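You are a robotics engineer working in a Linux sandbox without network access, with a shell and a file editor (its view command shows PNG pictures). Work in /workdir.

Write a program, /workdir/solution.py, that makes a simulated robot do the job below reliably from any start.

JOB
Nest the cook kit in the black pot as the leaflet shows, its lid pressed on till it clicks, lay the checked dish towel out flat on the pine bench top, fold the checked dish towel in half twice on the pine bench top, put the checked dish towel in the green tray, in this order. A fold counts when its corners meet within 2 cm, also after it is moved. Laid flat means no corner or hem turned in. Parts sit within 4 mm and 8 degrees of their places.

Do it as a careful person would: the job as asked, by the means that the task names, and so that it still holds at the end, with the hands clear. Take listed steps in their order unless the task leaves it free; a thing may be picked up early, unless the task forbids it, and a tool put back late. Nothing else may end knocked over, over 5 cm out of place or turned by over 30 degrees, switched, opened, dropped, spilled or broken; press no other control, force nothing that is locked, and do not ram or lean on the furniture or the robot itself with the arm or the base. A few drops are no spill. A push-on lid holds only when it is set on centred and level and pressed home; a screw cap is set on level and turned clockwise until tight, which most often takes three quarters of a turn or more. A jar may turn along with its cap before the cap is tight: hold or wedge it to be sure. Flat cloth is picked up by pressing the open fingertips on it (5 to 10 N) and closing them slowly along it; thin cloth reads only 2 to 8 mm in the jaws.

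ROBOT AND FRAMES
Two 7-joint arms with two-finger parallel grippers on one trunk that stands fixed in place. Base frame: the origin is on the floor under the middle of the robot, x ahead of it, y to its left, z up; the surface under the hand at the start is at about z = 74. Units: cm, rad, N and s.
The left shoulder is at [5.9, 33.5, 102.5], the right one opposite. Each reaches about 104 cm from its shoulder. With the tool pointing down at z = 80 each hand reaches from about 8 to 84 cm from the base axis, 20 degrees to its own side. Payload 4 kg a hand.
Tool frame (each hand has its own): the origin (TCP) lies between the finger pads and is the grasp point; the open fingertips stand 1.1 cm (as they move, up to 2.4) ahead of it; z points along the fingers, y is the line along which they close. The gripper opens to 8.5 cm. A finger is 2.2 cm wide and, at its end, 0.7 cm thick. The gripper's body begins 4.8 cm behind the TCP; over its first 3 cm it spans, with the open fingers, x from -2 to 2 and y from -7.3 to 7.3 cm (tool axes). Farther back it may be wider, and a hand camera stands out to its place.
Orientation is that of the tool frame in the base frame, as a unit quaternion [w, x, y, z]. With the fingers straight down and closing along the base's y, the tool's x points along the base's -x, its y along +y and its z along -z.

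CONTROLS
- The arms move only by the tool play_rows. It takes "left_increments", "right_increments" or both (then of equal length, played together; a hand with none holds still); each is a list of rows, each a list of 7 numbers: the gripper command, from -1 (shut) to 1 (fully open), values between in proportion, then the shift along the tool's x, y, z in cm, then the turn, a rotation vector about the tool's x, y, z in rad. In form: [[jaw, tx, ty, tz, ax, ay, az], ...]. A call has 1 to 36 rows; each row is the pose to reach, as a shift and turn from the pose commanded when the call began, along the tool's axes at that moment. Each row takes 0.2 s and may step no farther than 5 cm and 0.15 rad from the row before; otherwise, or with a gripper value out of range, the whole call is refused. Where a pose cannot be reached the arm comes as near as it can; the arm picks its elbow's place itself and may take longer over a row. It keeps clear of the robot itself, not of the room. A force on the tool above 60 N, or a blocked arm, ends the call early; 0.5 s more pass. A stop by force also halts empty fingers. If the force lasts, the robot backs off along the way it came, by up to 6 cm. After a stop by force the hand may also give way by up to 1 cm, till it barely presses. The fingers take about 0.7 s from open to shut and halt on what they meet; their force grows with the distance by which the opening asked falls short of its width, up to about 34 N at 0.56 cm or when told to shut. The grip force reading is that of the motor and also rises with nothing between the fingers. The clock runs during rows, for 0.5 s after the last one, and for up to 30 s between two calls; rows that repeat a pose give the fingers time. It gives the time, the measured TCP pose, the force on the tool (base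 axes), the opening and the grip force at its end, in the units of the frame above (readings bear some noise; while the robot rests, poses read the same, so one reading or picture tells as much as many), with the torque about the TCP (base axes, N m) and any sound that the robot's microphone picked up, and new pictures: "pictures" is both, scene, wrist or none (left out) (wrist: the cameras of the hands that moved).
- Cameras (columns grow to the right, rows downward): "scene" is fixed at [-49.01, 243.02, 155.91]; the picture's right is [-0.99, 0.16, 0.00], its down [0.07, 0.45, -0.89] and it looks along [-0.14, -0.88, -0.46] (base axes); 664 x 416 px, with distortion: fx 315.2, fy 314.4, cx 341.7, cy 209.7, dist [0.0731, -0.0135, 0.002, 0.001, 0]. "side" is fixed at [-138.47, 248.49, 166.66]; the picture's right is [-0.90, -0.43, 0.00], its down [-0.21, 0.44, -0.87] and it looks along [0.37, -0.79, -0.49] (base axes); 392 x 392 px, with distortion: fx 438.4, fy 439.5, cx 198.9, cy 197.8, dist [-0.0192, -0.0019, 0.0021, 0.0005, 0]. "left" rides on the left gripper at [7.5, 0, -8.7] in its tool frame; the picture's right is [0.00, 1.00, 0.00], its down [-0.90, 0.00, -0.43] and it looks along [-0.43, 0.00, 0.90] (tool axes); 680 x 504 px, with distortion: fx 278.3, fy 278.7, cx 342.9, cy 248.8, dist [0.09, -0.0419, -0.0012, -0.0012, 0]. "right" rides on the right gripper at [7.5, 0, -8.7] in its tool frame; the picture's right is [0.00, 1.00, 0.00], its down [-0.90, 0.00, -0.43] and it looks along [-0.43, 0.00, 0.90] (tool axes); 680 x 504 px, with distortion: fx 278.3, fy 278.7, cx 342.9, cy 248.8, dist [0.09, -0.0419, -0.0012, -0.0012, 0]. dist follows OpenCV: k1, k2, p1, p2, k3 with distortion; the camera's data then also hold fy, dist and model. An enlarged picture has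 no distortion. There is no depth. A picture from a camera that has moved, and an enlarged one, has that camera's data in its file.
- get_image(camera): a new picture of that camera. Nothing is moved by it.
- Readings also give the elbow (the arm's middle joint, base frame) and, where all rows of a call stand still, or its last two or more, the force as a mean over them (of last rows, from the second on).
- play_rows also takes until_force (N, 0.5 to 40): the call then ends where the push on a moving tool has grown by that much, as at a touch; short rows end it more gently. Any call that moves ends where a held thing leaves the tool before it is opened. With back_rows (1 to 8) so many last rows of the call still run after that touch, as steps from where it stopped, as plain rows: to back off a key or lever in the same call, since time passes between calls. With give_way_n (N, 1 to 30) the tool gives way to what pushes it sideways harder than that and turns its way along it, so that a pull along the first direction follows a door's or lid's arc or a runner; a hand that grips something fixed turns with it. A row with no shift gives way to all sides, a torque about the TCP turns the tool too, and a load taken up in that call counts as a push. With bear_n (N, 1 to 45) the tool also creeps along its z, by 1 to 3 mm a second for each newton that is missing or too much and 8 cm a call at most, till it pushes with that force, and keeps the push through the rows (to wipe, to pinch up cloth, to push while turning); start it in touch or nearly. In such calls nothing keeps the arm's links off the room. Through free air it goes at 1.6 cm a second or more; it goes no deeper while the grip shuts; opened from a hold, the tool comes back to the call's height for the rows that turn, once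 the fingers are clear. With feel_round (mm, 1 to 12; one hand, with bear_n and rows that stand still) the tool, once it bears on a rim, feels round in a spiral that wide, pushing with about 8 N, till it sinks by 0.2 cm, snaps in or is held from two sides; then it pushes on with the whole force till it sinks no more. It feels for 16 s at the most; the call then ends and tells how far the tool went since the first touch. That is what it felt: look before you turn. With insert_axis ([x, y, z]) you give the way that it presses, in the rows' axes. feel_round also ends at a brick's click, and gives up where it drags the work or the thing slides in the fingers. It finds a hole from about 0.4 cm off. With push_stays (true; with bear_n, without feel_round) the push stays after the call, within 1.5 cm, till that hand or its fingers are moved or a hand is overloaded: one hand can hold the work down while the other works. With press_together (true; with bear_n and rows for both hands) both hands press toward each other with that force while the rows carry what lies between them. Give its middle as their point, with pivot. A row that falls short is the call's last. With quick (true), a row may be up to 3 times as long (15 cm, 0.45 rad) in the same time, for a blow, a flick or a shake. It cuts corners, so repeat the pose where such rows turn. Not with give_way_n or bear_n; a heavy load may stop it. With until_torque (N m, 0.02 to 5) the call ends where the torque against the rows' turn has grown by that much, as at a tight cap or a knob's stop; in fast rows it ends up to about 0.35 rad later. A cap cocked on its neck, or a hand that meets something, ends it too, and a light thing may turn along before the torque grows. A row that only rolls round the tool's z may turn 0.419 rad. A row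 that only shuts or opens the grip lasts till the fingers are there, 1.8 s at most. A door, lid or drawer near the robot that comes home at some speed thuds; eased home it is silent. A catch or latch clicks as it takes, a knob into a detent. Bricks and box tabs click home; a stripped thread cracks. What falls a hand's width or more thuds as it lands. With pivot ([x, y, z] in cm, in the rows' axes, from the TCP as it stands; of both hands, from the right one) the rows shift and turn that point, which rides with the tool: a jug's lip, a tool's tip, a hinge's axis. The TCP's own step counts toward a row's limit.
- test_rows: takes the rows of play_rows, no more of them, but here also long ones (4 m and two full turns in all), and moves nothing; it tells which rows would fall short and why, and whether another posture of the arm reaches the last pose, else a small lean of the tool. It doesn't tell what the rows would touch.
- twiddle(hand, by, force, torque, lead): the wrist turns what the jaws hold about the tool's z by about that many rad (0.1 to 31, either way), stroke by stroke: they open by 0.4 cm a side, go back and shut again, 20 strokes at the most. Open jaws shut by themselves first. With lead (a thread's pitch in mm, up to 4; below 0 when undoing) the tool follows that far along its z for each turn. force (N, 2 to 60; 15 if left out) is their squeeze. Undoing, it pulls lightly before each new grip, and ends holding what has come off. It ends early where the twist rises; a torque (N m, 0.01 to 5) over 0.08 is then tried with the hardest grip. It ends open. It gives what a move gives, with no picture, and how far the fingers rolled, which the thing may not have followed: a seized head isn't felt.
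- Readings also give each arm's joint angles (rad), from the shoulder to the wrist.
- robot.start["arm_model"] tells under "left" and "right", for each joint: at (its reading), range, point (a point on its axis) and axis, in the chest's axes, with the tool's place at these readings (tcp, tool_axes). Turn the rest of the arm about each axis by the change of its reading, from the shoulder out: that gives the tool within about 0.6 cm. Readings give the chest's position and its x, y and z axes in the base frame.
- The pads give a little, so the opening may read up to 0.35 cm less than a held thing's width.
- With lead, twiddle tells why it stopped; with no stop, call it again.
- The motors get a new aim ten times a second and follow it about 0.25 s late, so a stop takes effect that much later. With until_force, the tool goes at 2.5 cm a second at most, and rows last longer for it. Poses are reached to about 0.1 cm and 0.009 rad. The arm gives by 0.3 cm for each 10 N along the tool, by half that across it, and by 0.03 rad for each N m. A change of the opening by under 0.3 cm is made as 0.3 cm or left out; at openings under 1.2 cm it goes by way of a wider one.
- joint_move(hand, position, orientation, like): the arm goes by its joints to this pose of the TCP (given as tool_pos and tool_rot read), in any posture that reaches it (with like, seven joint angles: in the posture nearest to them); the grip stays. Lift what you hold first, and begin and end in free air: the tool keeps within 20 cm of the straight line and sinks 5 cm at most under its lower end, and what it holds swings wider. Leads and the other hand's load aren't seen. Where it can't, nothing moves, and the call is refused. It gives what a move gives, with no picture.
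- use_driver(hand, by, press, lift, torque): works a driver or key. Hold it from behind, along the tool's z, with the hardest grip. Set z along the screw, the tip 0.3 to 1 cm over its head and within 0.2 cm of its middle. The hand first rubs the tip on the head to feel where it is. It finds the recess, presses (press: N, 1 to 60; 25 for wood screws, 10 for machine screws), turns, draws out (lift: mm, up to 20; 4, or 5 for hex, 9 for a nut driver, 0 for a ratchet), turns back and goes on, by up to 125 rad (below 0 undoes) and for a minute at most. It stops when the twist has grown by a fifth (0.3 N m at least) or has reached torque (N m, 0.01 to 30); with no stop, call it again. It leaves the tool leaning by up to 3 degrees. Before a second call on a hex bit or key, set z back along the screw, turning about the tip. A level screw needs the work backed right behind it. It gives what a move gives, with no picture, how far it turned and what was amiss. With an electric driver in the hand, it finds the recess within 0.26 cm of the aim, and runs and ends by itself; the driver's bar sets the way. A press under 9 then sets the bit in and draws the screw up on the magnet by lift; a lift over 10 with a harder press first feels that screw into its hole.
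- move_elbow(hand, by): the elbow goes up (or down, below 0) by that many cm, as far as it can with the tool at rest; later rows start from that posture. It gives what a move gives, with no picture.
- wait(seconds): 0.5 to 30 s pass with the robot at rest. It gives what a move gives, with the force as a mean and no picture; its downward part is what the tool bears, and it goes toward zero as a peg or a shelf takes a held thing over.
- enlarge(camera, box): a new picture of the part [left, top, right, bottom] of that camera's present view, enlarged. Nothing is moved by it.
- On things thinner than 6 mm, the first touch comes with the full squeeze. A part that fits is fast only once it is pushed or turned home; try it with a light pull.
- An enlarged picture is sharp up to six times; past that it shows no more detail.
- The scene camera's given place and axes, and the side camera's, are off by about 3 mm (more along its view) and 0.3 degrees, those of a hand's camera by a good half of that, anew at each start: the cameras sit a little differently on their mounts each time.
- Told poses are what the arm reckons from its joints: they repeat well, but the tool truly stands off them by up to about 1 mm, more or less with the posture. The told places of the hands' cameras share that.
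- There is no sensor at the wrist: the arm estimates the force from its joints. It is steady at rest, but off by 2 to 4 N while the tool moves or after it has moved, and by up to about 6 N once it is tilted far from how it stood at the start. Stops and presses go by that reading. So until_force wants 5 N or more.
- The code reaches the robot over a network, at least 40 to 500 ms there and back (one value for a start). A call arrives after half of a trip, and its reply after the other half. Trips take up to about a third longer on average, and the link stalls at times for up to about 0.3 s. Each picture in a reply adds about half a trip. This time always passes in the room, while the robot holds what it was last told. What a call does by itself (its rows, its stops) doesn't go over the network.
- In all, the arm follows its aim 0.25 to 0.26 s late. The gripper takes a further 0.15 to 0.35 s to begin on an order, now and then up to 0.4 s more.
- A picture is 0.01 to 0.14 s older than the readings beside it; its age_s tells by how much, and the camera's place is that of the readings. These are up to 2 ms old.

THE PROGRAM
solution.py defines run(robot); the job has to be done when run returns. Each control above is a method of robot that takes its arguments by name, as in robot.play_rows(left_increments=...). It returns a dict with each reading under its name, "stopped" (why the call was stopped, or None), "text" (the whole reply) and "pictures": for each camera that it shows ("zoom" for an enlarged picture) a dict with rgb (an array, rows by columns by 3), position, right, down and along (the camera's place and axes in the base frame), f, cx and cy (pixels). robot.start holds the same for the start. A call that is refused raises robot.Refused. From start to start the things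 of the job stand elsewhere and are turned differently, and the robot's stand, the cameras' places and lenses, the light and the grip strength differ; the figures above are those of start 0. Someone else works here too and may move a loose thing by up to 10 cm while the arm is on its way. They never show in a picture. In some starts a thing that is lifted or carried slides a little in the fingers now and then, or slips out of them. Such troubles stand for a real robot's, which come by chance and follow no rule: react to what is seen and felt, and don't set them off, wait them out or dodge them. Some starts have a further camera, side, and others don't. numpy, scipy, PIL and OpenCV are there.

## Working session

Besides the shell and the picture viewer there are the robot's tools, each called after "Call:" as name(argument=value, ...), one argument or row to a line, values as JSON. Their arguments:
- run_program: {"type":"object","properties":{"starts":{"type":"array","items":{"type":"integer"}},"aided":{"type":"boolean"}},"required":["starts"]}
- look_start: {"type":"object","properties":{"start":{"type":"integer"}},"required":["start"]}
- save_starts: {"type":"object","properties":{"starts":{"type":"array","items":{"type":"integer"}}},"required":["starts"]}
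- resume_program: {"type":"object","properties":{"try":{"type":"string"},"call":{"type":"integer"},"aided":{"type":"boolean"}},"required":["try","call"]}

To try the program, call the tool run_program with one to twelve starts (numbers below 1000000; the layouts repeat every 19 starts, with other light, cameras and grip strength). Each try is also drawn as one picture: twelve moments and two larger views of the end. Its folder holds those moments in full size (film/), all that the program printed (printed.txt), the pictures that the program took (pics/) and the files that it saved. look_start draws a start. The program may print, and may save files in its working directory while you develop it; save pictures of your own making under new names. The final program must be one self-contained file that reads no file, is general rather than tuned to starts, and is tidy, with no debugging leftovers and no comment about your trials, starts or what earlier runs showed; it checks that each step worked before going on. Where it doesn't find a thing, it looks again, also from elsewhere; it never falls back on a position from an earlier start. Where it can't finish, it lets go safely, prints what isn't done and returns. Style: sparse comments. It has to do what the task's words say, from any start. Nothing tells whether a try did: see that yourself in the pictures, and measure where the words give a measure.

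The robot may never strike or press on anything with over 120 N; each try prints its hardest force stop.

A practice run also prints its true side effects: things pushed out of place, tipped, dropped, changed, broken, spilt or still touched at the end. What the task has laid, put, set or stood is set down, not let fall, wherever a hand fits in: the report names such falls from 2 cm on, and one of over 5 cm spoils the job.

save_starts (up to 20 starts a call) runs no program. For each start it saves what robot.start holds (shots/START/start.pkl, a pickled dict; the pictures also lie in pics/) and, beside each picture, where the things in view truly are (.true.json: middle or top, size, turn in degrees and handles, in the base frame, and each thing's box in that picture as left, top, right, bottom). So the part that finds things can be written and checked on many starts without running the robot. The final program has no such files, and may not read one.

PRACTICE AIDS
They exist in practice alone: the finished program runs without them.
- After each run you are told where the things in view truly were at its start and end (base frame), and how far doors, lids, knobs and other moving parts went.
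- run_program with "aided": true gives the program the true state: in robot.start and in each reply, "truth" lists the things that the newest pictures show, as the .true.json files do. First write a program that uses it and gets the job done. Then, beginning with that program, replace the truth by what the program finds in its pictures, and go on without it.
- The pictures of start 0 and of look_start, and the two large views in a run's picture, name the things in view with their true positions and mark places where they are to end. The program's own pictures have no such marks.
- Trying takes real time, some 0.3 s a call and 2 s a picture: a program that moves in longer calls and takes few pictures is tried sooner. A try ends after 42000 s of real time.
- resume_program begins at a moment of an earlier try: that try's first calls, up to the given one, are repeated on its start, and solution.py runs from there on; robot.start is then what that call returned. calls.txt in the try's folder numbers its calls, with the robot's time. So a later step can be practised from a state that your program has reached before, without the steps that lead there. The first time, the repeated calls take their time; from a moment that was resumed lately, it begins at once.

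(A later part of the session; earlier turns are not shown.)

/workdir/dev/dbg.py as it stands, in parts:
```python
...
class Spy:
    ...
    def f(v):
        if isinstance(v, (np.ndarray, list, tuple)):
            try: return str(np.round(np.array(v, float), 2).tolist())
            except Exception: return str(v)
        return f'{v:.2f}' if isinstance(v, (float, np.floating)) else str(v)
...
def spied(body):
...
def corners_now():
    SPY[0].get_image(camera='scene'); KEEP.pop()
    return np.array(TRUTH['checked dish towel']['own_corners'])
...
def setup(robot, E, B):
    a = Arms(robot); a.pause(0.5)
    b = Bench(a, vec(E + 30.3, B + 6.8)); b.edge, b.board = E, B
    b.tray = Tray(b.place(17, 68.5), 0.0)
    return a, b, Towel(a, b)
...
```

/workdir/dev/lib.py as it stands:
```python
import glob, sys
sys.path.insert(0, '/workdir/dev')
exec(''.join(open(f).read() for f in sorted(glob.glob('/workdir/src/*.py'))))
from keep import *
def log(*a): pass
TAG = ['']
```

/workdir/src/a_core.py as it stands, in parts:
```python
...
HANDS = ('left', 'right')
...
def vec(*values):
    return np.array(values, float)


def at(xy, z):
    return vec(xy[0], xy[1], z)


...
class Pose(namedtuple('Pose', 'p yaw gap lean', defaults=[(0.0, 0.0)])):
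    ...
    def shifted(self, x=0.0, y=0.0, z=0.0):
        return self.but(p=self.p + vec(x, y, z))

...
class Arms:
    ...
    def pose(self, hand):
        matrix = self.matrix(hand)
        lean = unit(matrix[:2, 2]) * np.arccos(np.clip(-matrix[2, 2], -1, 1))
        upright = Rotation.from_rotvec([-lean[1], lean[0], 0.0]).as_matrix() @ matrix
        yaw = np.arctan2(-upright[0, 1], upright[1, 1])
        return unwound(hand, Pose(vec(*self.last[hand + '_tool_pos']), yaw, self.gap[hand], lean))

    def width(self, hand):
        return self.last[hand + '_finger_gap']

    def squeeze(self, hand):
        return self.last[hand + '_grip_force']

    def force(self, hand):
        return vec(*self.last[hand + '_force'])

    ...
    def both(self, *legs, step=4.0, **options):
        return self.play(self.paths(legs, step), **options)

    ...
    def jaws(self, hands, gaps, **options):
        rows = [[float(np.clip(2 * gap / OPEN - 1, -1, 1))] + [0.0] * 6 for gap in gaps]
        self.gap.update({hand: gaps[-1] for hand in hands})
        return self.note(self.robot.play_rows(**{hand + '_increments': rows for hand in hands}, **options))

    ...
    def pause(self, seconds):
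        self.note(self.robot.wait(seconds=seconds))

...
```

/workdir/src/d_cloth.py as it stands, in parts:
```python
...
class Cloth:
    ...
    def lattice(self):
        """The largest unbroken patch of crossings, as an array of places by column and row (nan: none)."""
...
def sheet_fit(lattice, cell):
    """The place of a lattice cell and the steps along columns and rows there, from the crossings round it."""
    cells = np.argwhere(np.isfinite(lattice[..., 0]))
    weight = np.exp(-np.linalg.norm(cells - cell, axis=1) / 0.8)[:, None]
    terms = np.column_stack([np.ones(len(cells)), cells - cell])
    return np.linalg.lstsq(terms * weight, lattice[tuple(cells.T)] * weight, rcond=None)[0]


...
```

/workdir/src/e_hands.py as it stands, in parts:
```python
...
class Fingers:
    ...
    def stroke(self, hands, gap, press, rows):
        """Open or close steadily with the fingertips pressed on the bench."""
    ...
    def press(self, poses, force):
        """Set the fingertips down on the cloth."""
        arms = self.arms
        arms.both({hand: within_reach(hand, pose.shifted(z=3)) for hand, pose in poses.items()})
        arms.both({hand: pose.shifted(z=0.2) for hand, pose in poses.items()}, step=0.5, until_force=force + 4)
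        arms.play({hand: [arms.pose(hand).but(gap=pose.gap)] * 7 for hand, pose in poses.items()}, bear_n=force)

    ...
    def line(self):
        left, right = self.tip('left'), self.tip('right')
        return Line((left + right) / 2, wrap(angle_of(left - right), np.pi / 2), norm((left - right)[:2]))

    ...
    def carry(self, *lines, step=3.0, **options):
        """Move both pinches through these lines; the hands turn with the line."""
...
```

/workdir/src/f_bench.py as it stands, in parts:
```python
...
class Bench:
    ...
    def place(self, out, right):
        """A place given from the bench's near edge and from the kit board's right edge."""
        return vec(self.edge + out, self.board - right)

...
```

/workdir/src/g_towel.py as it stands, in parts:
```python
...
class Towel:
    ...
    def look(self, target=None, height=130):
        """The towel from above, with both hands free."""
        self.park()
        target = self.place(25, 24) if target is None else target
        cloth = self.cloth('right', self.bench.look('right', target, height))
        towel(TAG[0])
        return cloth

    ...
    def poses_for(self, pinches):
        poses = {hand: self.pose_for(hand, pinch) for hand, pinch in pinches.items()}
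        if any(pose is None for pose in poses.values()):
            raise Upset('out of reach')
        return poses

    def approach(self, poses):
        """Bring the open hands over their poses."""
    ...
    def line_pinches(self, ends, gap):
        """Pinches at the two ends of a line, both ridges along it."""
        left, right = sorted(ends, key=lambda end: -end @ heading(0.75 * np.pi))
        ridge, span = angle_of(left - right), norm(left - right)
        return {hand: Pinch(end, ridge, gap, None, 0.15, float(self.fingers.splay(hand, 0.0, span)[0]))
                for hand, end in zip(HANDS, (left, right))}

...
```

```bash
cd /workdir && cat src/b_see.py src/d_cloth.py src/f_bench.py
```

```text
class Grid:
    """A square-celled map of a level patch; rows run along x, columns along y."""

    def __init__(self, low, high, cell):
        self.low, self.cell = np.asarray(low, float), cell
        self.shape = tuple(np.ceil((np.asarray(high) - self.low) / cell).astype(int))
        self.xy = self.place(np.moveaxis(np.indices(self.shape), 0, -1))

    def place(self, index):
        return self.low + np.asarray(index) * self.cell

    def index(self, xy):
        return (np.asarray(xy)[..., :2] - self.low) / self.cell

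    def points(self, z):
        return np.dstack([self.xy, np.full(self.shape, z)])

    def read(self, layer, xy):
        index = np.moveaxis(self.index(xy), -1, 0)
        flat = ndimage.map_coordinates(layer.astype(np.float32), index.reshape(2, -1), order=1)
        return flat.reshape(index.shape[1:])

    def peak(self, layer):
        return self.place(np.unravel_index(layer.argmax(), self.shape)), float(layer.max())

    def distance(self, xy):
        return np.linalg.norm(self.xy - xy, axis=-1)

    def disc(self, outer, inner=-1.0):
        """Offsets of a kernel's cells, and weights that average over a ring."""
        reach = int(np.ceil(outer / self.cell)) + 1
        offsets = np.moveaxis(np.mgrid[-reach:reach + 1, -reach:reach + 1], 0, -1) * self.cell
        radius = np.linalg.norm(offsets, axis=-1)
        weight = np.clip(np.minimum(outer - radius, radius - inner) / self.cell + 0.5, 0, 1)
        return offsets, (weight / weight.sum()).astype(np.float32)

    def ring_mean(self, layer, outer, inner=-1.0):
        return correlate(layer, self.disc(outer, inner)[1])


def correlate(layer, kernel):
    return cv2.filter2D(layer.astype(np.float32), -1, kernel.astype(np.float32), borderType=cv2.BORDER_CONSTANT)


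def blur(layer, sigma):
    return cv2.GaussianBlur(layer.astype(np.float32), (0, 0), sigma)


def ramp(value, low, high):
    return np.clip((value - low) / (high - low), 0, 1)


def log_colour(colours):
    return np.log(colours + 14.0)


LIGHT, RED, BLUE = range(3)


def tints(colours, reference):
    """Lightness, redness and blueness against a reference colour."""
    change = log_colour(colours) - reference
    return np.stack([change.mean(-1), change[..., 0] - change[..., 1], change[..., 2] - change[..., 1]], -1)


def pine_colour(view):
    """The colour of the bench top in this picture: the brighter, warmer part of what lies level with it."""
    points = Grid((25, -80), (80, 55), 1.0).points(BENCH)
    colours, seen = view.sample(points)
    colours = log_colour(colours[seen & view.past_fingers(points)])
    warmth = colours[:, 0] - colours[:, 2]
    colours = colours[warmth >= np.percentile(warmth, 30)]
    lightness = colours.mean(1)
    return np.median(colours[lightness >= np.median(lightness)], axis=0)


def edge_field(colours, seen, soft=0.035):
    """Edge direction as a doubled angle, of length near 1 on a clear edge."""
    smooth = blur(log_colour(colours), 0.8)
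    dx, dy = np.gradient(smooth, axis=(0, 1))
    xx, yy, xy = (blur((a * b).mean(-1), 0.8) for a, b in ((dx, dx), (dy, dy), (dx, dy)))
    scale = seen / (xx + yy + soft ** 2)
    return (xx - yy) * scale, 2 * xy * scale


def circle_evidence(grid, colours, seen, radius):
    """For each cell, how much of a circle round it lies on edges that run along it."""
    cosine, sine = edge_field(colours, seen)
    offsets, weight = grid.disc(radius + 0.1, radius - 0.1)
    angle = 2 * np.arctan2(offsets[..., 1], offsets[..., 0])
    return correlate(cosine, weight * np.cos(angle)) + correlate(sine, weight * np.sin(angle))


Circle = namedtuple('Circle', 'centre radius support')


def fit_circle(view, centre, z, radius, reach=0.5, spread=0.0, bright=False):
    """The level circle that best fits the edges (or bright lines) near a guess; support is 0 to 1."""
    spokes = heading(np.linspace(0, 2 * np.pi, 120, endpoint=False)).T
    cell = 0.02
    for span in (reach, 0.12):
        margin = 1.5 * span + spread + 0.4
        radii = np.arange(radius - margin, radius + margin, cell)
        ring = centre + spokes[:, None] * radii[None, :, None]
        colours, seen = view.sample(np.dstack([ring, np.full(ring.shape[:2], z)]))
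        smooth = ndimage.gaussian_filter(log_colour(colours), (0.7, 0.05 / cell, 0), mode=('wrap', 'nearest', 'nearest'))
        if bright:
            light = smooth.mean(-1)
            strength = np.maximum(light - ndimage.grey_opening(light, (1, int(0.4 / cell))), 0) * 6 * seen
        else:
            strength = np.sqrt((np.gradient(smooth, cell, axis=1) ** 2).mean(-1)) * seen
        strength /= strength + 1.2
        steps = np.linspace(-span, span, 25)
        shifts = np.stack(np.meshgrid(steps, steps), -1).reshape(-1, 2)
        best = Circle(centre, radius, -1.0)
        for size in radius + np.arange(-spread, spread + 1e-6, 0.01):
            where = (size + shifts @ spokes.T - radii[0]) / cell
            rays = np.broadcast_to(np.arange(len(spokes)), where.shape)
            scores = ndimage.map_coordinates(strength, [rays, where], order=1).mean(1)
            if scores.max() > best.support:
                best = Circle(centre + shifts[scores.argmax()], size, float(scores.max()))
        centre = best.centre
    return best


# ---------------------------------------------------------------- seeing the towel

PITCH = 3.96
CHECKS = np.array([9, 11])
SIZE = CHECKS * PITCH
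WHITE, PALE, DARK = 0.3, 0.75, 1.04

# A corner: its tip, the directions of its short and its long hem, and how unlike a flat corner it looks.
Corner = namedtuple('Corner', 'tip hems flaw')


def weave(along, over):
    """The towel's blueness at a place measured from a crossing, along and across the dark stripe."""
    pale, dark = (ramp(abs(wrap(distance, 0.0, PITCH)), 0.8, 0.35) for distance in (along, over))
    return WHITE + np.maximum(pale * (PALE - WHITE), dark * (DARK - WHITE))


def widened(grid, mask, radius):
    return ndimage.distance_transform_edt(~mask) * grid.cell <= radius


class Cloth:
    """What a picture shows of the towel, taken as lying on the bench."""

    def __init__(self, view, pine, low, high, gap=OPEN, z=BENCH + 0.3):
        self.grid = grid = Grid(low, high, 0.2)
        points = grid.points(z)
        colours, seen = view.sample(points)
        self.seen = seen & view.past_fingers(points, gap)
        tint = tints(colours, pine)
        self.blue = np.clip(tint[..., BLUE] - tint[..., RED], 0, DARK) * ramp(tint[..., BLUE], -0.1, 0.05) * self.seen
        self.stripes = ndimage.binary_opening((self.blue > 0.55) & (tint[..., BLUE] > 0.3), iterations=1)
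        labels, count = ndimage.label(~widened(grid, ~widened(grid, self.stripes, 2.4), 2.4))
        sizes = np.bincount(labels[self.stripes], minlength=count + 2)[1:]
        self.mask = ndimage.binary_fill_holes(labels == sizes.argmax() + 1)
        self.area = self.mask.sum() * grid.cell ** 2
        self.points = grid.xy[self.mask]

    def best_matches(self, scores, floor, spacing):
        """Places, layer numbers and values of the local best of a stack of score maps."""
        best, which = scores.max(0), scores.argmax(0)
        peaks = (best == ndimage.maximum_filter(best, int(spacing / self.grid.cell))) & (best > floor)
        return zip(self.grid.xy[peaks], which[peaks], best[peaks])

    def crossings(self):
        """Places where two stripes cross flat, and the dark stripe's direction at each."""
        offsets, weight = self.grid.disc(1.7)
        mean = correlate(self.blue, weight)
        spread = np.sqrt(np.maximum(correlate(self.blue ** 2, weight) - mean ** 2, 0.02))
        angles, scores = np.arange(30) * np.pi / 30, []
        for angle in angles:
            pattern = weave(offsets @ heading(angle), offsets @ across(heading(angle)))
            pattern -= (pattern * weight).sum()
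            scores.append(correlate(self.blue, pattern * weight / np.sqrt((pattern ** 2 * weight).sum())) / spread)
        found = list(self.best_matches(np.array(scores) * self.mask, 0.78, 4.6))
        return np.reshape([xy for xy, _, _ in found], (-1, 2)), [heading(angles[k]) for _, k, _ in found]

    def lattice(self):
        """The largest unbroken patch of crossings, as an array of places by column and row (nan: none)."""
        places, ways = self.crossings()
        free, best = set(range(len(places))), {(0, 0): vec(np.nan, np.nan)}
        while free:
            first = free.pop()
            patch, queue = {(0, 0): places[first]}, [((0, 0), ways[first])]
            for cell, way in queue:
                for step in ((1, 0), (-1, 0), (0, 1), (0, -1)):
                    onward = step[0] * way + step[1] * across(way)
                    offsets = places - patch[cell]
                    misses = np.hypot((offsets @ onward - PITCH + 0.3) / 1.1, offsets @ across(onward) / 1.2)
                    k, there = misses.argmin(), (cell[0] + step[0], cell[1] + step[1])
                    if misses[k] < 1 and k in free and there not in patch and abs(ways[k] @ way) > 0.85:
                        free.remove(k)
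                        patch[there] = places[k]
                        queue.append((there, ways[k] * np.sign(ways[k] @ way)))
            best = max(best, patch, key=len)
        cells = np.array(list(best)) - np.min(list(best), axis=0)
        lattice = np.full((*(cells.max(0) + 1), 2), np.nan)
        lattice[tuple(cells.T)] = list(best.values())
        return lattice

    def corners(self):
        """The corners that lie fairly flat with bare bench beside them, best first."""
        offsets, _ = self.grid.disc(5.6)
        shapes, flaws = [], []
        for angle in np.arange(48) * np.pi / 24:
            ways = heading(angle), across(heading(angle))
            a, b = offsets @ ways[0], offsets @ ways[1]
            inside = ramp(np.minimum(a, b) + PITCH / 2, -0.2, 0.2)
            weight = np.maximum(abs(a + 0.1), abs(b + 0.1)) < 2.9
            beside = (abs(np.minimum(a, b) + 3.4) < 0.6) & (np.maximum(a, b) < 3.5)
            weight = weight / weight.sum()
            energy = correlate(self.blue ** 2, weight)
            clutter = correlate(self.stripes | ~self.seen, beside / beside.sum())
            for hems, pattern in ((ways, weave(a, b) * inside), (ways[::-1], weave(b, a) * inside)):
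                error = energy - 2 * correlate(self.blue, weight * pattern) + (weight * pattern ** 2).sum()
                flaws.append(np.sqrt(np.maximum(error, 0)) + clutter)
                shapes.append(hems)
        found = [Corner(xy - PITCH / 2 * (shapes[k][0] + shapes[k][1]), shapes[k], -float(score))
                 for xy, k, score in self.best_matches(-np.array(flaws) - ~self.mask, -0.25, 8.0)]
        return sorted(found, key=lambda corner: corner.flaw)

    def short_stubs(self, lattice):
        """How many stripes end short of where the hem should be."""
        count = 0
        for rows in (lattice, lattice[::-1], lattice.swapaxes(0, 1), lattice.swapaxes(0, 1)[::-1]):
            outer = np.where(np.isnan(rows[0]), 2 * rows[1] - rows[2], rows[0])
            inner = np.where(np.isnan(rows[1]), (outer + rows[2]) / 2, rows[1])
            for end, before in zip(outer[1:-1], inner[1:-1]):
                way = unit(end - before)
                spots = end + 1.4 * way + np.outer([-0.4, 0.0, 0.4], across(way))
                count += not (np.isfinite(spots).all() and self.grid.read(self.blue, spots).max() > 0.5)
        return count

    def shift_from(self, earlier, place):
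        """How far the cloth round this place has moved since an earlier picture, or None if it is unlike."""
        offsets = np.moveaxis(np.mgrid[-30:31, -30:31], 0, -1) * 0.2
        shared = self.grid.read(self.seen, place + offsets) > 0.99
        now = self.grid.read(blur(self.blue, 1.5), place + offsets)[shared]
        before = blur(earlier.blue, 1.0)
        best = np.zeros(2)
        for step in (0.25, 0.04):
            shifts = best + np.moveaxis(np.mgrid[-5:6, -5:6], 0, -1).reshape(-1, 2) * step
            scores = [np.nan_to_num(np.corrcoef(now, earlier.grid.read(before, place + offsets[shared] - shift))[0, 1])
                      for shift in shifts]
            best = shifts[np.argmax(scores)]
        log('  shift', best, max(scores))
        return best if max(scores) > 0.6 else None

    def outline(self):
        """The smallest rectangle round the cloth: its middle, the way of its shorter sides, and its sides."""
        middle, sides, degrees = cv2.minAreaRect(self.points.astype(np.float32))
        angle = np.radians(degrees) + np.pi / 2 * (sides[1] < sides[0])
        return vec(*middle), heading(wrap(angle, 0.0, np.pi)), np.sort(sides)


def sheet_fit(lattice, cell):
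    """The place of a lattice cell and the steps along columns and rows there, from the crossings round it."""
    cells = np.argwhere(np.isfinite(lattice[..., 0]))
    weight = np.exp(-np.linalg.norm(cells - cell, axis=1) / 0.8)[:, None]
    terms = np.column_stack([np.ones(len(cells)), cells - cell])
    return np.linalg.lstsq(terms * weight, lattice[tuple(cells.T)] * weight, rcond=None)[0]


def sheet_corners(lattice, found):
    """The corners of a whole lattice: as found where they lie flat, else where they belong."""
    corners = []
    for signs in ((1, 1), (1, -1), (-1, 1), (-1, -1)):
        place, *steps = sheet_fit(lattice, np.where(np.array(signs) > 0, 0, CHECKS - 1))
        hems = tuple(sign * unit(step) for sign, step in zip(signs, steps))
        missing = np.isnan(lattice[::signs[0], ::signs[1], 0][:2, :2])
        spare = Corner(place - PITCH / 2 * (hems[0] + hems[1]), hems, 0.25 + 0.06 * missing.sum())
        near = [corner for corner in found if norm(corner.tip - spare.tip) < 2 and not missing[0, 0]]
        corners.append(near[0] if near else spare)
    return corners


def upper_corner(lattice, found):
    """The farthest corner of the layer that lies on top, or None if too little of that shows."""
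    if np.isfinite(lattice[..., 0]).sum() < 8 or min(lattice.shape[:2]) < 2:
        return None
    place, *steps = sheet_fit(lattice, np.unravel_index(np.nanargmax(lattice[..., 0]), lattice.shape[:2]))
    hems = tuple(-np.sign(step[0]) * unit(step) for step in steps)
    spare = Corner(place - PITCH / 2 * (hems[0] + hems[1]), hems, 0.25)
    return next((corner for corner in found if norm(corner.tip - spare.tip) < 5), spare)


# ---------------------------------------------------------------- the bench and the tray

TRAY_SIDE, TRAY_RIM, TRAY_FLOOR = 29.0, BENCH + 3.0, BENCH + 0.4
LANE = 54.0

Tray = namedtuple('Tray', 'centre turn')


def find_tray(view, pine):
    """The middle and turn of what the picture shows of the green tray, and whether that is all of it."""
    grid = Grid((5, -105), (95, 10), 0.2)
    colours, seen = view.sample(grid.points(TRAY_RIM))
    tint = tints(colours, pine)
    green = seen & (tint[..., BLUE] < -0.08) & (tint[..., RED] < -0.22)
    labels, _ = ndimage.label(ndimage.binary_opening(green, iterations=2))
    cells = grid.xy[labels == np.bincount(labels[labels > 0], minlength=2)[1:].argmax() + 1]
    if len(cells) * grid.cell ** 2 < 100:
        return None, False
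    centre, sides, degrees = cv2.minAreaRect(cells.astype(np.float32))
    log('  tray', centre, sides, wrap(degrees, 0, 90), 'true', TRUTH.get('camp tray', {}).get('top'), TRUTH.get('camp tray', {}).get('yaw'))
    tray = Tray(vec(*centre), wrap(np.radians(degrees), 0.0, np.pi / 2))
    return tray, max(abs(side - TRAY_SIDE) for side in sides) < 1.6


def brightening(view, pine, grid, axis):
    """The change of lightness across each line of the grid, as a median along the line."""
    colours, seen = view.sample(grid.points(BENCH))
    light = np.where(seen, tints(colours, pine)[..., LIGHT], np.nan)
    change = np.roll(light, -3, axis) - np.roll(light, 3, axis)
    profile = np.median(np.nan_to_num(change), axis=1 - axis)
    profile[:3] = profile[-3:] = 0
    return ndimage.uniform_filter1d(profile, 3)


class Bench:
    """Knows the free part of the bench top, and slides the tray out of it and back."""

    def __init__(self, arms, pot):
        self.arms, self.pot = arms, pot
        self.pine = {}
        self.tray = self.home = None

    def place(self, out, right):
        """A place given from the bench's near edge and from the kit board's right edge."""
        return vec(self.edge + out, self.board - right)

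    def look(self, hand, target, height, yaw=np.pi):
        self.arms.travel(hand, aimed_pose(hand, target, height, yaw), 92)
        view = self.arms.look(hand)
        self.pine.setdefault(hand, pine_colour(view))
        return view

    def survey(self):
        """Find the bench's near edge and the board's right edge."""
        for target in (vec(40, -16), vec(34, -6), vec(46, -24)):
            view = self.look('right', self.pot * vec(0, 1) + target, 126)
            grid = Grid((12, self.pot[1] - 40), (42, self.pot[1] - 4), 0.25)
            rise = brightening(view, self.pine['right'], grid, 0)
            self.edge = grid.xy[np.flatnonzero(rise > 0.2).max(initial=3) - 3, 0, 0]
            grid = Grid((self.edge + 6, self.pot[1] - 26), (self.edge + 30, self.pot[1] + 10), 0.25)
            fall = -brightening(view, self.pine['right'], grid, 1)
            self.board = grid.xy[0, np.argmax(fall > 0.6 * fall.max()) + 3, 1]
            log('bench', self.edge, self.board, rise.max(), fall.max(), 'pot says', self.pot - vec(30.3, 6.8))
            if rise.max() > 0.2 and fall.max() > 0.13:
                return
        raise Failed('the free part of the bench is not found')

    def locate_tray(self, guess):
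        for offset in ((0, 0), (0, 0), (0, 0), (0, -12), (0, 0), (6, 12), (0, 0)):
            aim = guess + offset
            tray, whole = find_tray(self.look('right', aim, 126), self.pine['right'])
            if whole and norm(tray.centre - aim) < 7:
                return tray
            guess = tray.centre if tray else guess
        raise Failed('the tray is not found')

    @staticmethod
    def rim_grip(tray, gap):
        """The right hand's pose astride the middle of the tray's left rim."""
        rim = tray.centre + across(heading(tray.turn)) * (TRAY_SIDE / 2 - 0.2)
        return Pose(at(rim, TRAY_RIM - 1.6 + tip_ahead(0.0)), tray.turn + np.pi, gap)

    def slide_tray(self, goal):
        """Take the tray by its rim and slide it to the goal."""
        arms = self.arms
        for _ in range(6):
            self.tray = tray = self.locate_tray(self.tray.centre)
            if norm(tray.centre - goal.centre) < 1.5 and abs(tray.turn - goal.turn) < 0.08:
                return
            grip = self.rim_grip(tray, 3.0)
            arms.travel('right', within_reach('right', grip.shifted(z=3)), 88)
            if not arms.move('right', within_reach('right', grip), step=0.5, until_force=7):
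                arms.jaws(['right'], [0.0] * 2)
                log('  rim', arms.width('right'), arms.squeeze('right'))
                if 0.12 < arms.width('right') < 1.0:
                    self.home = self.home or tray
                    stages = [Tray(tray.centre + (goal.centre - tray.centre) * vec(min(2 * t, 1), t),
                                   tray.turn + (goal.turn - tray.turn) * t) for t in (0.5, 1.0)]
                    arms.move('right', *[within_reach('right', self.rim_grip(stage, 0.0)) for stage in stages], step=1.5)
                    self.tray = goal
                arms.jaws(['right'], [1.6] * 2)
            arms.move('right', within_reach('right', arms.pose('right').shifted(z=8)))
        raise Failed('the tray does not slide')

    def bring_tray(self, right):
        """Set the tray square at the bench's edge, its left rim this far from the board."""
        self.tray = self.tray or Tray(self.place(20, 55), 0.0)
        self.slide_tray(Tray(self.place(TRAY_SIDE / 2 + 2.5, right + TRAY_SIDE / 2), 0.0))

    def return_tray(self):
        if self.home:
            self.slide_tray(self.home)
```

```bash
cd /workdir && cat dev/dbg.py dev/t.py dev/t_p2.py dev/raw.py dev/tagpics.py dev/lg.sh mk.sh; python3 dev/raw.py - 4 330 "*range(2,10)"
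```

```text
# ================================================================ development hooks
import pickle, traceback, os, time as _time
KEEP, TRUTH, TAG = [], {}, ['']

class Spy:
    def __init__(s, robot):
        s._r = robot; s.Refused = robot.Refused; s.start = robot.start; s.now = dict(robot.start); s._note(robot.start); s.n = 0
    def _note(s, r):
        for t in r.get('truth') or []: TRUTH[t['name']] = t
        if 'left_tool_pos' in r: s.now = {k: v for k, v in r.items() if k not in ('pictures', 'truth', 'arm_model')}
        if r.get('pictures'):
            pics = {k: dict(p, rgb=cv2.imencode('.png', np.ascontiguousarray(p['rgb']))[1]) for k, p in r['pictures'].items() if k not in ('scene', 'side')}
            KEEP.append({'pictures': pics, 'truth': r.get('truth'), 'last': s.now, 'tag': TAG[0]})
        for x in (r.get('text') or '').split('\n'):
            if 'out of reach' in x or 'heard' in x or ('stopped' in x and 'force on the tool changed' not in x): log('   !!', x[:170])
        return r
    def __getattr__(s, name):
        f = getattr(s._r, name)
        def call(**kw):
            s.n += name != 'test_rows'
            return s._note(f(**kw)) if name != 'test_rows' else f(**kw)
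        return call

SPY, LOG = [None], []
def log(*a):
    s = SPY[0]
    def f(v):
        if isinstance(v, (np.ndarray, list, tuple)):
            try: return str(np.round(np.array(v, float), 2).tolist())
            except Exception: return str(v)
        return f'{v:.2f}' if isinstance(v, (float, np.floating)) else str(v)
    LOG.append((f"[{s.n} {s.now.get('time', 0):.0f}s p{len(KEEP) - 1}] " if s else '') + ' '.join(f(v) for v in a))

def spied(body):
    def run(robot):
        SPY[0] = Spy.__new__(Spy); SPY[0].n = 0; SPY[0].now = {}; SPY[0].__init__(robot)
        try:
            body(SPY[0])
        except Exception:
            log(traceback.format_exc()); print(traceback.format_exc().strip().split('\n')[-1][-200:])
        finally:
            pickle.dump(KEEP, open('keep.pkl', 'wb')); open('log.txt', 'w').write('\n'.join(LOG) + '\n')
    return run

TRUE_NAME = {'pot': 'black billy pot', 'windscreen ring': 'windscreen ring', 'brass dish': 'brass dish', 'can stove': 'purple can stove', 'flame cover': 'orange flame cover', 'fuel measure': 'white fuel measure', 'lid': 'billy lid'}
def T(part): return np.array(TRUTH.get(TRUE_NAME[part.name], {}).get('centre', [np.nan] * 3)[:2])
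def TZ(part): return TRUTH.get(TRUE_NAME[part.name], {}).get('centre', [np.nan] * 3)[2] - part.height / 2
def towel(tag=''):
    t = TRUTH['checked dish towel']; C = np.array(t['own_corners'])
    log(tag, 'towel', ' '.join('%.0f,%.0f,%.1f' % (c[0], c[1], c[2] - 74) for c in C), t['lies_open'], 'top %.1f' % (t['top_z'] - 74), 'sides', ' '.join('%.1f' % norm(C[i] - C[i - 1]) for i in range(4))); return C
def corners_now():
    SPY[0].get_image(camera='scene'); KEEP.pop()
    return np.array(TRUTH['checked dish towel']['own_corners'])
def folds(tag):
    C = corners_now() if tag in ('laid', 'hang') else np.array(TRUTH['checked dish towel']['own_corners'])
    if np.ptp(C[:, :2], axis=0).max() > 20:
        C = C[np.argsort(-C[:, 1])]; P = [c[np.argsort(-c[:, 2])] for c in (C[:2], C[2:])]
        log('RESULT', tag, 'bottom-top L', np.round(P[0][1] - P[0][0], 1), 'R', np.round(P[1][1] - P[1][0], 1))
    elif tag == 'hang':
        log('RESULT', tag, np.round(C - C.mean(0), 1))
    else:
        log('  by index', np.round(C - vec(*C.mean(0)[:2], 74), 1))
        C = C[np.argsort(-C[:, 2])]
        log('RESULT', tag, 'max %.1f' % max(norm((a - b)[:2]) for a in C for b in C), np.round(C[1:] - C[0], 1))
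def laid(*a):
    C = corners_now(); t = TRUTH['checked dish towel']
    log('RESULT lay', *a, t['lies_open'], 'top %.1f' % (t['top_z'] - 74), ' '.join('%.1f' % norm(C[i] - C[i - 1]) for i in range(4)))
def aimed(poses):
    if TAG[0] == 'fold1':
        C = np.array(TRUTH['checked dish towel']['own_corners'])[:, :2]
        M = [(C[i] + C[i - 1]) / 2 for i in range(4) if norm(C[i] - C[i - 1]) > 39]
        if len(M) == 2:
            tips = {h: (p.p + p.matrix[:, 2] * tip_ahead(p.gap))[:2] for h, p in poses.items()}
            n = across(unit(M[0] - M[1])); n *= np.sign(n @ across(tips['left'] - tips['right']))
            log('RESULT aim back', [(t - M[0]) @ n for t in tips.values()])
import random as _random
VARIANT = {}
def pick(name, options):
    v = _random.SystemRandom().choice(options); log('RESULT pick', name, v) if name != 'style' else 0; return v
FIX = {}
_pick = pick
def pick(name, options): return _pick(name, [FIX[name]] if name in FIX else options)
def setup(robot, E, B):
    a = Arms(robot); a.pause(0.5)
    b = Bench(a, vec(E + 30.3, B + 6.8)); b.edge, b.board = E, B
    b.tray = Tray(b.place(17, 68.5), 0.0)
    return a, b, Towel(a, b)
def closeups(arms):
    if FIX.get('close'):
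        for h in HANDS: arms.look(h, (270, 280, 410, 384))
def show(tag):
    C = corners_now(); log('RESULT', tag, np.round(C - vec(0, 0, 74), 1), 'top %.1f' % (TRUTH['checked dish towel']['top_z'] - 74), 'max %.1f' % max(norm(p - q) for p in C for q in C)); return C
SCENE = []
def side(tag, p, half=20):
    if not SCENE: SCENE.append(View(SPY[0].get_image(camera='scene')['pictures']['scene'])); KEEP.pop()
    u, v = SCENE[0].project(np.array([p], float))[0]; old, TAG[0] = TAG[0], tag
    SPY[0].enlarge(camera='scene', box=[int(u - half), int(v - half * 0.7), int(u + half), int(v + half * 0.7)]); TAG[0] = old
def one_fold(a, f, place, ridge, gap, press, depth, y, E, hand='right'):
    pose = pinch_pose(hand, place, ridge, gap, [], 0.0, 0.0)
    a.travel(hand, within_reach(hand, pose.shifted(z=8)), 90)
    f.pinch({hand: pose}, press, (0, 0)); show('pinched')
    tip = f.tip(hand); high = BENCH + depth + 3
    f.lead(hand, at(tip, high), step=2.0); a.pause(0.5); show('hang')
    f.lead(hand, vec(E + 20, y, high), turn=wrap(np.pi / 2 - a.pose(hand).yaw, 0, np.pi)); side('hang', (E + 20, y, 86), 26)
    f.lead(hand, vec(E - 3, y, high), step=2.5); a.pause(0.8); end = E + depth + 6
    f.lead(hand, vec(E - 3, y, high - 8), vec(end - 7, y, BENCH + 4), vec(end - 1, y, BENCH + 1.5), vec(end, y, BENCH + 0.8), step=1.5); show('laid')
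    a.jaws([hand], [2.0] * 2); a.move(hand, a.pose(hand).shifted(x=2.6), step=0.7); f.withdraw([hand])
def press_slide(a, f, hand, place, yaw, gap, shift, press=3):
    pose = pinch_pose(hand, place, yaw, gap, [], 0.0, 0.0)
    a.travel(hand, within_reach(hand, pose.shifted(z=4)), 88)
    a.move(hand, pose.shifted(z=0.5), step=0.5, until_force=10)
    a.play({hand: [a.pose(hand).but(gap=gap)] * 5}, bear_n=press)
    a.move(hand, a.pose(hand).shifted(*shift), step=0.6, bear_n=press)
    f.withdraw([hand])
def restore(a, f, spots=(10.5,)):
    for along in spots:
        C = corners_now()[:, :2]; L, R = (C[1] + C[2]) / 2, (C[0] + C[3]) / 2
        places = {'left': L + vec(along, -2.5), 'right': R + vec(along, 2.5)}
        poses = {h: pinch_pose(h, p, SIDE[h] * np.pi / 2, 8.4, [], 0.0, -0.15) for h, p in places.items()}
        a.both({h: within_reach(h, a.pose(h).but(p=p.p + vec(0, 6 * SIDE[h], 9))) for h, p in poses.items()})
        a.both(*[{h: within_reach(h, p.shifted(y=y * SIDE[h], z=r)) for h, p in poses.items()} for y, r in ((6, 9), (0, 9), (0, 2))])
        a.both({h: p.shifted(z=0.3) for h, p in poses.items()}, step=0.7, until_force=10)
        a.play({h: [a.pose(h).but(gap=8.4)] * 5 for h in HANDS}, bear_n=3)
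        goal = {'left': vec(29.3, -22 + 18.2), 'right': vec(29.3, -22 - 18.2)}
        a.both({h: a.pose(h).shifted(*(goal[h] - c)) for h, c in zip(HANDS, (L, R))}, step=1.0, bear_n=3)
        f.withdraw(HANDS)
        if np.ptp(corners_now()[:, 1]) > 35: break
def shape(tag):
    C = corners_now(); P = C[:, :2]; u = (P[1] - P[0] + P[2] - P[3]) / 2; w = (P[3] - P[0] + P[2] - P[1]) / 2
    log('RESULT', tag, 'shear %.2f' % (w @ unit(u)), 'diag', [norm(P[0] - P[2]), norm(P[1] - P[3])]); return P
def quad(tag):
    C = corners_now(); log('RESULT', tag, 'max %.1f' % max(norm(p - q) for p in C for q in C), np.round(C - C.mean(0), 1), 'at', np.round(C.mean(0) - vec(0, 0, 74), 1), 'top %.1f' % (TRUTH['checked dish towel']['top_z'] - 74))

def body(robot):
    a = Arms(robot)
    a.square_up('left', camera_pose('left', (56, 24), 126, np.pi)); a.square_up('right', camera_pose('right', (56, -36), 126, np.pi))
    pine = pine_colour(a.look('left'))
    k = Kit(a)
    try:
        k.run(); log('RESULT kit ok')
    except Failed as e:
        log('RESULT kit FAILED', e)
    b = Bench(a, k.pot); b.pine['left'] = pine; TAG[0] = 'bench'
    b.survey(); Towel(a, b).run()

run = spied(body)

def body(robot):
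    a, b, t = setup(robot, 21.75, 2.0); f = t.fingers; t.layers = 2
    cloth = t.look(t.place(18, 22), 118); lattice = cloth.lattice()
    if lattice[4, -1, 0] < lattice[4, 0, 0]: lattice = lattice[:, ::-1]
    C0 = corners_now()
    ends = [sheet_fit(lattice, (4, row))[0] - vec(0, 0.3) for row in (ROW, 4.45)]
    P = t.line_pinches(ends, 3.7); poses = t.poses_for(P)
    poses['left'] = poses['left'].but(yaw=poses['left'].yaw - np.pi)
    a.travel('left', within_reach('left', poses['left'].shifted(x=-3, y=20, z=16)), 96)
    t.approach(poses); f.press(poses, 9)
    def snap(tag):
        TAG[0] = tag; a.look('left', (245, 230, 435, 371)); log('RESULT', tag, np.round(corners_now() - C0, 1)[:, 1], [a.width(h) for h in HANDS], [a.squeeze(h) for h in HANDS])
    f.stroke(HANDS, 2.4, 9, 4); snap('one')
    a.both({h: a.pose(h).shifted(z=0.9) for h in HANDS})
    poses = {h: p.but(gap=G2, p=p.p + p.matrix[:, 2] * (tip_ahead(p.gap) - tip_ahead(G2))) for h, p in poses.items()}
    f.press(poses, 9); snap('pressed')
    for g in np.arange(G2 - 1.0, 1.0, -1.0):
        f.stroke(HANDS, g, 9, 2); snap('g%.1f' % g)
    f.stroke(HANDS, 0.0, 9, 2); snap('shut')
    for z in (0.4, 2):
        a.both({h: a.pose(h).shifted(z=z) for h in HANDS}, step=1.0); snap('z%.1f' % z)
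    f.carry(f.line()._replace(middle=at(f.line().middle, 95))); a.pause(1); snap('hang'); quad('hang')
ROW, G2 = 0.1, 5.4
run = spied(body)
"""raw.py RUN cols width [indices]"""
exec(open('/workdir/dev/tops.py').read().split("if __name__")[0])
R = sorted(os.listdir('/workdir/runs'))[-1] if sys.argv[1] == '-' else sys.argv[1]
K = load(R); I = eval('[' + sys.argv[4] + ']') if len(sys.argv) > 4 else range(len(K)); w = int(sys.argv[3]); ims = []
for i in I:
    if K[i]['pictures'] and K[i]['tag']:
        im = bgr(pic(K[i])); ims.append(label(cv2.resize(im, (w, im.shape[0] * w // im.shape[1]), interpolation=cv2.INTER_AREA), f'{i} {K[i]["tag"]}'))
sheet(ims, int(sys.argv[2]))
"""tagpics.py RUNPREFIX tag which cols cell half : rectified pictures round the towel"""
exec(open('/workdir/dev/tops.py').read().split("if __name__")[0])
import glob
pre, tag, which, cols, cell, half = sys.argv[1], sys.argv[2], eval(sys.argv[3]), int(sys.argv[4]), float(sys.argv[5]), float(sys.argv[6])
ims = []
for R in sorted(glob.glob('/workdir/runs/' + pre + '*')):
    K = load(os.path.basename(R)); I = [i for i, e in enumerate(K) if e['tag'] == tag and e['pictures']]
    for w in which:
        try: i = I[w]
        except IndexError: continue
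        e = K[i]; t = tr(e).get('checked dish towel') or tr(K[i - 1])['checked dish towel']
        c = np.mean(t['own_corners'], 0) + (2, -2, 0) if tag == 'stack' else np.array(t.get('centre'))
        box = (c[0] - half, c[0] + half, c[1] - half, c[1] + half); im = top(e, box, cell, False); g = Grid((box[0], box[2]), (box[1], box[3]), cell)
        for k, p in enumerate(t['own_corners']):
            j = g.index(p); q = (int(g.shape[1] - 1 - j[1]), int(g.shape[0] - 1 - j[0])); cv2.circle(im, q, 3, (0, 0, 255), 1); cv2.putText(im, str(k), (q[0] + 3, q[1] + 10), 0, 0.35, (0, 0, 255), 1)
        ims.append(label(im, f'{R[-3:]}:{i}'))
sheet(ims, cols)
cd /workdir; R=${1:-$(ls runs | tail -1)}; cat runs/$R*/log.txt | sed 's/^\[\([0-9]*\)[^]]*\] */\1 /; s/RESULT //; s/, /,/g' | grep -v "${2:-zzzz}" | cut -c1-170
cd /workdir; cat src/*.py dev/dbg.py ${1:-dev/t.py} > solution.py; python3 -c "import ast;ast.parse(open('solution.py').read())"
```

```bash
cd /workdir && cat dev/tops.py; ls v | head; ls runs | tail -5; cat runs/075*/log.txt | cut -c1-200
```

```text
"""Rectified views of a run's pictures: tops.py RUN [cols] [first] [last] [x0 x1 y0 y1]"""
import os
exec(open('/workdir/dev/lib.py').read())
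def top(e, box=(16, 80, -55, 10), cell=0.2, marks=True):
    cam = next(iter(e['pictures'])); v = View(pic(e, cam))
    g = Grid((box[0], box[2]), (box[1], box[3]), cell)
    c, seen = v.sample(g.points(74.2)); im = bgr(c * seen[..., None])
    for p in tr(e).get('checked dish towel', {}).get('own_corners', []) if marks else []:
        i = g.index(p); cv2.circle(im, (int(i[1]), int(i[0])), 3, (0, 0, 255), 1)
    return np.ascontiguousarray(im[::-1, ::-1])
def sheet(ims, cols, out='/workdir/v/o.png'):
    h = max(i.shape[0] for i in ims); w = max(i.shape[1] for i in ims)
    ims = [np.pad(i, ((0, h - i.shape[0] + 2), (0, w - i.shape[1] + 2), (0, 0))) for i in ims]
    while len(ims) % cols: ims.append(ims[0] * 0)
    cv2.imwrite(out, np.vstack([np.hstack(ims[i:i + cols]) for i in range(0, len(ims), cols)]))
def label(im, text):
    cv2.putText(im, text, (3, 13), 0, 0.45, (255, 0, 255), 1); return im
if __name__ == '__main__':
    A = sys.argv[1:]
    R = sorted(os.listdir('/workdir/runs'))[-1] if A[0] == '-' else A[0]
    K = load(R); lo, hi = (int(A[2]), int(A[3])) if len(A) > 3 else (0, 999)
    box = tuple(map(float, A[4:8])) if len(A) > 7 else (16, 80, -55, 10)
    cell = float(A[8]) if len(A) > 8 else 0.25
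    sheet([label(top(e, box, cell), f'{i} {e["tag"]}') for i, e in enumerate(K) if lo <= i <= hi and e['tag']], int(A[1]))
m0.png
m1.png
m2.png
o.png
072_start122
072_start123
073_start120
074_start120
075_start120
[4 496s p1]  towel 29,-40,0.1 29,-4,0.1 29,-4,0.2 29,-39,0.2 0.50 top 1.1 sides 0.7 35.7 0.5 35.2
[14 515s p2] RESULT one [0.4, -0.9, -0.7, 0.4] [2.42, 2.42] [1.8, 2.2]
[20 523s p3] RESULT pressed [0.3, -0.8, -0.7, 0.3] [5.53, 5.49] [1.5, 1.5]
[23 527s p4] RESULT g4.4 [0.5, -1.2, -1.1, 0.5] [4.38, 4.38] [1.9, 1.3]
[26 530s p5] RESULT g3.4 [1.1, -1.6, -1.5, 1.1] [3.33, 3.36] [2.0, 1.3]
[29 533s p6] RESULT g2.4 [1.4, -2.2, -2.0, 1.5] [2.34, 2.27] [1.9, 1.3]
[32 536s p7] RESULT g1.4 [1.5, -2.7, -2.5, 2.0] [1.36, 1.36] [1.1, 1.9]
[35 544s p8] RESULT shut [1.6, -3.1, -2.9, 2.4] [0.49, 0.35] [5.2, 30.9]
[38 546s p9] RESULT z0.4 [1.6, -3.1, -2.9, 2.4] [0.49, 0.35] [3.8, 30.9]
[41 549s p10] RESULT z2.0 [1.7, -3.2, -3.0, 2.9] [0.45, 0.35] [4.1, 30.9]
[45 554s p11] RESULT hang [17.1, -18.3, -16.5, 16.3] [0.45, 0.35] [4.2, 30.9]
[46 554s p11] RESULT hang max 4.7 [[1.8, -0.6, -2.2], [-0.3, -0.3, 0.5], [-1.0, 1.7, 0.8], [-0.6, -0.7, 1.0]] at [30.2, -22.1, 5.2] top 23.6
```

View /workdir/v/o.png

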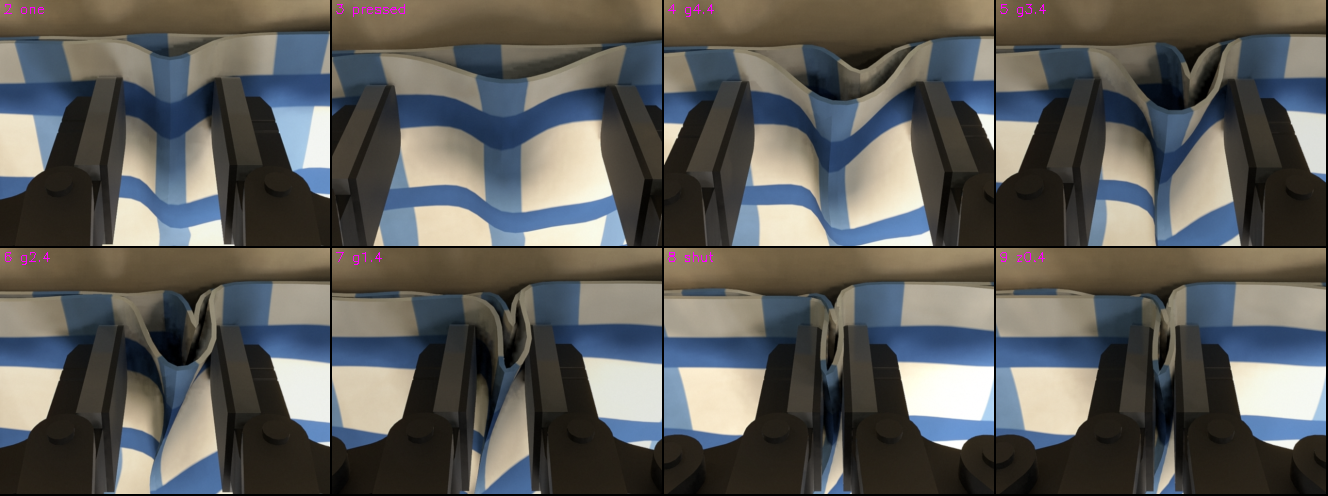

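```bash
cd /workdir && cat > dev/t_p3.py <<'EOF'

def claim(name, n):
    for i in range(n):
        try:
            os.mkdir('/tmp/claim_%s_%d' % (name, i)); return i
        except FileExistsError: pass
    return _random.SystemRandom().randrange(n)
def body(robot):
    V = dict(gap=6.5, press=9, rows=10, row=0.05, off=0.0, lean=None); V.update(VARIANTS[claim(NAME, len(VARIANTS))]); print(V)
    a, b, t = setup(robot, *EB); f = t.fingers; t.layers = 2
    cloth = t.look(t.place(18, 22), 118); lattice = cloth.lattice()
    if lattice[4, -1, 0] < lattice[4, 0, 0]: lattice = lattice[:, ::-1]
    C0 = corners_now()
    ends = [sheet_fit(lattice, (4, row))[0] - vec(0, V['off']) for row in (V['row'], 4.45)]
    P = t.line_pinches(ends, V['gap']); poses = t.poses_for(P)
    t.approach(poses); f.press(poses, V['press'])
    def snap(tag):
        print(tag, np.round(corners_now() - C0, 1)[:, 1], [a.width(h) for h in HANDS], [a.squeeze(h) for h in HANDS], [a.force(h)[2] for h in HANDS])
    f.stroke(HANDS, 0.0, V['press'], V['rows']); snap('shut')
    a.both({h: a.pose(h).shifted(z=0.9) for h in HANDS}); snap('up')
    for _ in range(3):
        weak = [h for h in HANDS if a.squeeze(h) < 15 or a.width(h) > 0.62]
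        if weak: a.jaws(weak, [max(a.width(h) for h in weak) + 0.4, 0.0, 0.0]); snap('again')
    f.carry(f.line()._replace(middle=at(f.line().middle, 95))); a.pause(0.5); C = corners_now()
    print('hang z', np.round(C[:, 2] - C[:, 2].max(), 1), 'x', np.round(C[:, 0] - C[:, 0].min(), 1))
NAME, EB = 'a', (21.75, 2.0)
VARIANTS = [dict(press=20), dict(press=12, rows=3), dict(gap=8.4, press=12), dict(row=0.45, press=12)]
run = spied(body)
EOF
sh mk.sh dev/t_p3.py
```

```text
(no output)
```

Call:
resume_program(
  try="072_start120",
  call=231,
  aided=true,
)

```text
start 120: the program ran to its end; ended at 528 s after 18 calls; force stops 0; side effects: camp tray was pushed out of place; camp towel is still touched; picture: runs/076_start120/film.png
truly, at the start (base frame, cm): windscreen ring middle [52.2, 21.5, 77.7], turned -166.0 degrees; brass dish middle [29.2, 27.1, 75.9], turned 143.0 degrees; purple can stove middle [41.5, 24.5, 77.2], turned -90.0 degrees; orange flame cover middle [41.3, 7.5, 76.7], turned -90.0 degrees; white fuel measure middle [40.5, 16.2, 75.7], turned -90.0 degrees; billy lid middle [31.3, 10.0, 76.3], turned -90.0 degrees; checked dish towel middle [52.2, -15.7, 76.6], its own corners [[53.8, -29.5, 74.1], [48.5, -17.7, 74.1], [58.5, -6.3, 74.1], [48.2, -20.0, 77.8]], 16% lying open; pine bench top top [61.5, -20.5, 74.0], turned 90.0 degrees; camp tray top [43.7, -54.5, 74.4], turned -82.0 degrees; black billy pot middle [52.3, 8.8, 78.8], turned -90.0 degrees; cook kit board middle [42.5, 16.0, 75.0], turned -90.0 degrees; green tray middle [43.7, -54.5, 75.5], turned -82.0 degrees; cook kit leaflet middle [88.7, -26.8, 87.3], turned -91.0 degrees
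truly, at the end (base frame, cm): billy lid middle [52.6, 8.7, 83.4], turned -90.0 degrees; checked dish towel middle [39.9, -21.8, 87.9], its own corners [[31.0, -21.4, 77.6], [30.4, -21.1, 79.3], [29.9, -19.8, 79.5], [30.1, -22.2, 79.6]], 6% lying open; pine bench top top [61.5, -20.5, 74.0], turned 90.0 degrees; camp tray top [38.7, -66.5, 74.4], turned -90.0 degrees; black billy pot middle [52.6, 8.7, 78.8], turned -90.0 degrees; cook kit leaflet middle [88.7, -26.8, 87.3], turned -91.0 degrees; cook kit board middle [42.5, 16.0, 75.0], turned -90.0 degrees; green camp t-shirt middle [71.1, -56.0, 77.5], its own corners (two of the hem, then the upper outer ends) [[79.2, -56.5, 74.2], [71.6, -58.3, 74.1], [69.5, -46.2, 74.1], [77.2, -63.3, 74.3]], the middle of its top edge [61.9, -50.7, 74.2], 17% lying open
{'gap': 6.5, 'press': 20, 'rows': 10, 'row': 0.05, 'off': 0.0, 'lean': None}
shut [ 2.5 -3.8 -3.5  2.4] [0.77, 0.35] [6.5, 30.6] [np.float64(21.5), np.float64(19.9)]
up [ 2.4 -3.7 -3.4  2.4] [0.73, 0.35] [5.1, 30.6] [np.float64(9.0), np.float64(4.1)]
again [ 2.5 -3.5 -3.3  2.5] [0.38, 0.35] [31.1, 30.9] [np.float64(2.9), np.float64(4.2)]
hang z [-2.  -0.3 -0.1  0. ] x [1.1 0.5 0.  0.2]
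```

Call:
resume_program(
  try="072_start120",
  call=231,
  aided=true,
)

```text
start 120: the program ran to its end; ended at 523 s after 18 calls; force stops 0; side effects: camp tray was pushed out of place; camp towel is still touched; picture: runs/077_start120/film.png
truly, at the start (base frame, cm): windscreen ring middle [52.2, 21.5, 77.7], turned -166.0 degrees; brass dish middle [29.2, 27.1, 75.9], turned 143.0 degrees; purple can stove middle [41.5, 24.5, 77.2], turned -90.0 degrees; orange flame cover middle [41.3, 7.5, 76.7], turned -90.0 degrees; white fuel measure middle [40.5, 16.2, 75.7], turned -90.0 degrees; billy lid middle [31.3, 10.0, 76.3], turned -90.0 degrees; checked dish towel middle [52.2, -15.7, 76.6], its own corners [[53.8, -29.5, 74.1], [48.5, -17.7, 74.1], [58.5, -6.3, 74.1], [48.2, -20.0, 77.8]], 16% lying open; pine bench top top [61.5, -20.5, 74.0], turned 90.0 degrees; camp tray top [43.7, -54.5, 74.4], turned -82.0 degrees; black billy pot middle [52.3, 8.8, 78.8], turned -90.0 degrees; cook kit board middle [42.5, 16.0, 75.0], turned -90.0 degrees; green tray middle [43.7, -54.5, 75.5], turned -82.0 degrees; cook kit leaflet middle [88.7, -26.8, 87.3], turned -91.0 degrees
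truly, at the end (base frame, cm): billy lid middle [52.6, 8.7, 83.4], turned -90.0 degrees; checked dish towel middle [39.7, -21.8, 88.1], its own corners [[31.3, -22.5, 77.1], [29.8, -21.2, 79.6], [29.4, -19.8, 80.1], [29.3, -22.7, 80.3]], 5% lying open; pine bench top top [61.5, -20.5, 74.0], turned 90.0 degrees; camp tray top [38.7, -66.5, 74.4], turned -90.0 degrees; black billy pot middle [52.6, 8.7, 78.8], turned -90.0 degrees; cook kit leaflet middle [88.7, -26.8, 87.3], turned -91.0 degrees; green camp t-shirt middle [71.1, -56.0, 77.5], its own corners (two of the hem, then the upper outer ends) [[79.2, -56.5, 74.2], [71.6, -58.3, 74.1], [69.5, -46.2, 74.1], [77.2, -63.3, 74.3]], the middle of its top edge [61.9, -50.7, 74.2], 17% lying open; cook kit board middle [42.5, 16.0, 75.0], turned -90.0 degrees
{'gap': 6.5, 'press': 12, 'rows': 3, 'row': 0.05, 'off': 0.0, 'lean': None}
shut [ 1.8 -3.1 -3.1  2.7] [0.38, 0.45] [31.0, 9.8] [np.float64(12.0), np.float64(12.2)]
up [ 1.8 -3.1 -3.   2.8] [0.35, 0.45] [30.7, 8.7] [np.float64(2.1), np.float64(-1.1)]
again [ 1.8 -3.  -3.   2.8] [0.35, 0.38] [30.7, 19.2] [np.float64(2.0), np.float64(-0.8)]
hang z [-3.2 -0.7 -0.2  0. ] x [2.  0.5 0.1 0. ]
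```

```bash
ls /tmp | grep claim; nproc
```

```text
claim_a_0
claim_a_1
2
```

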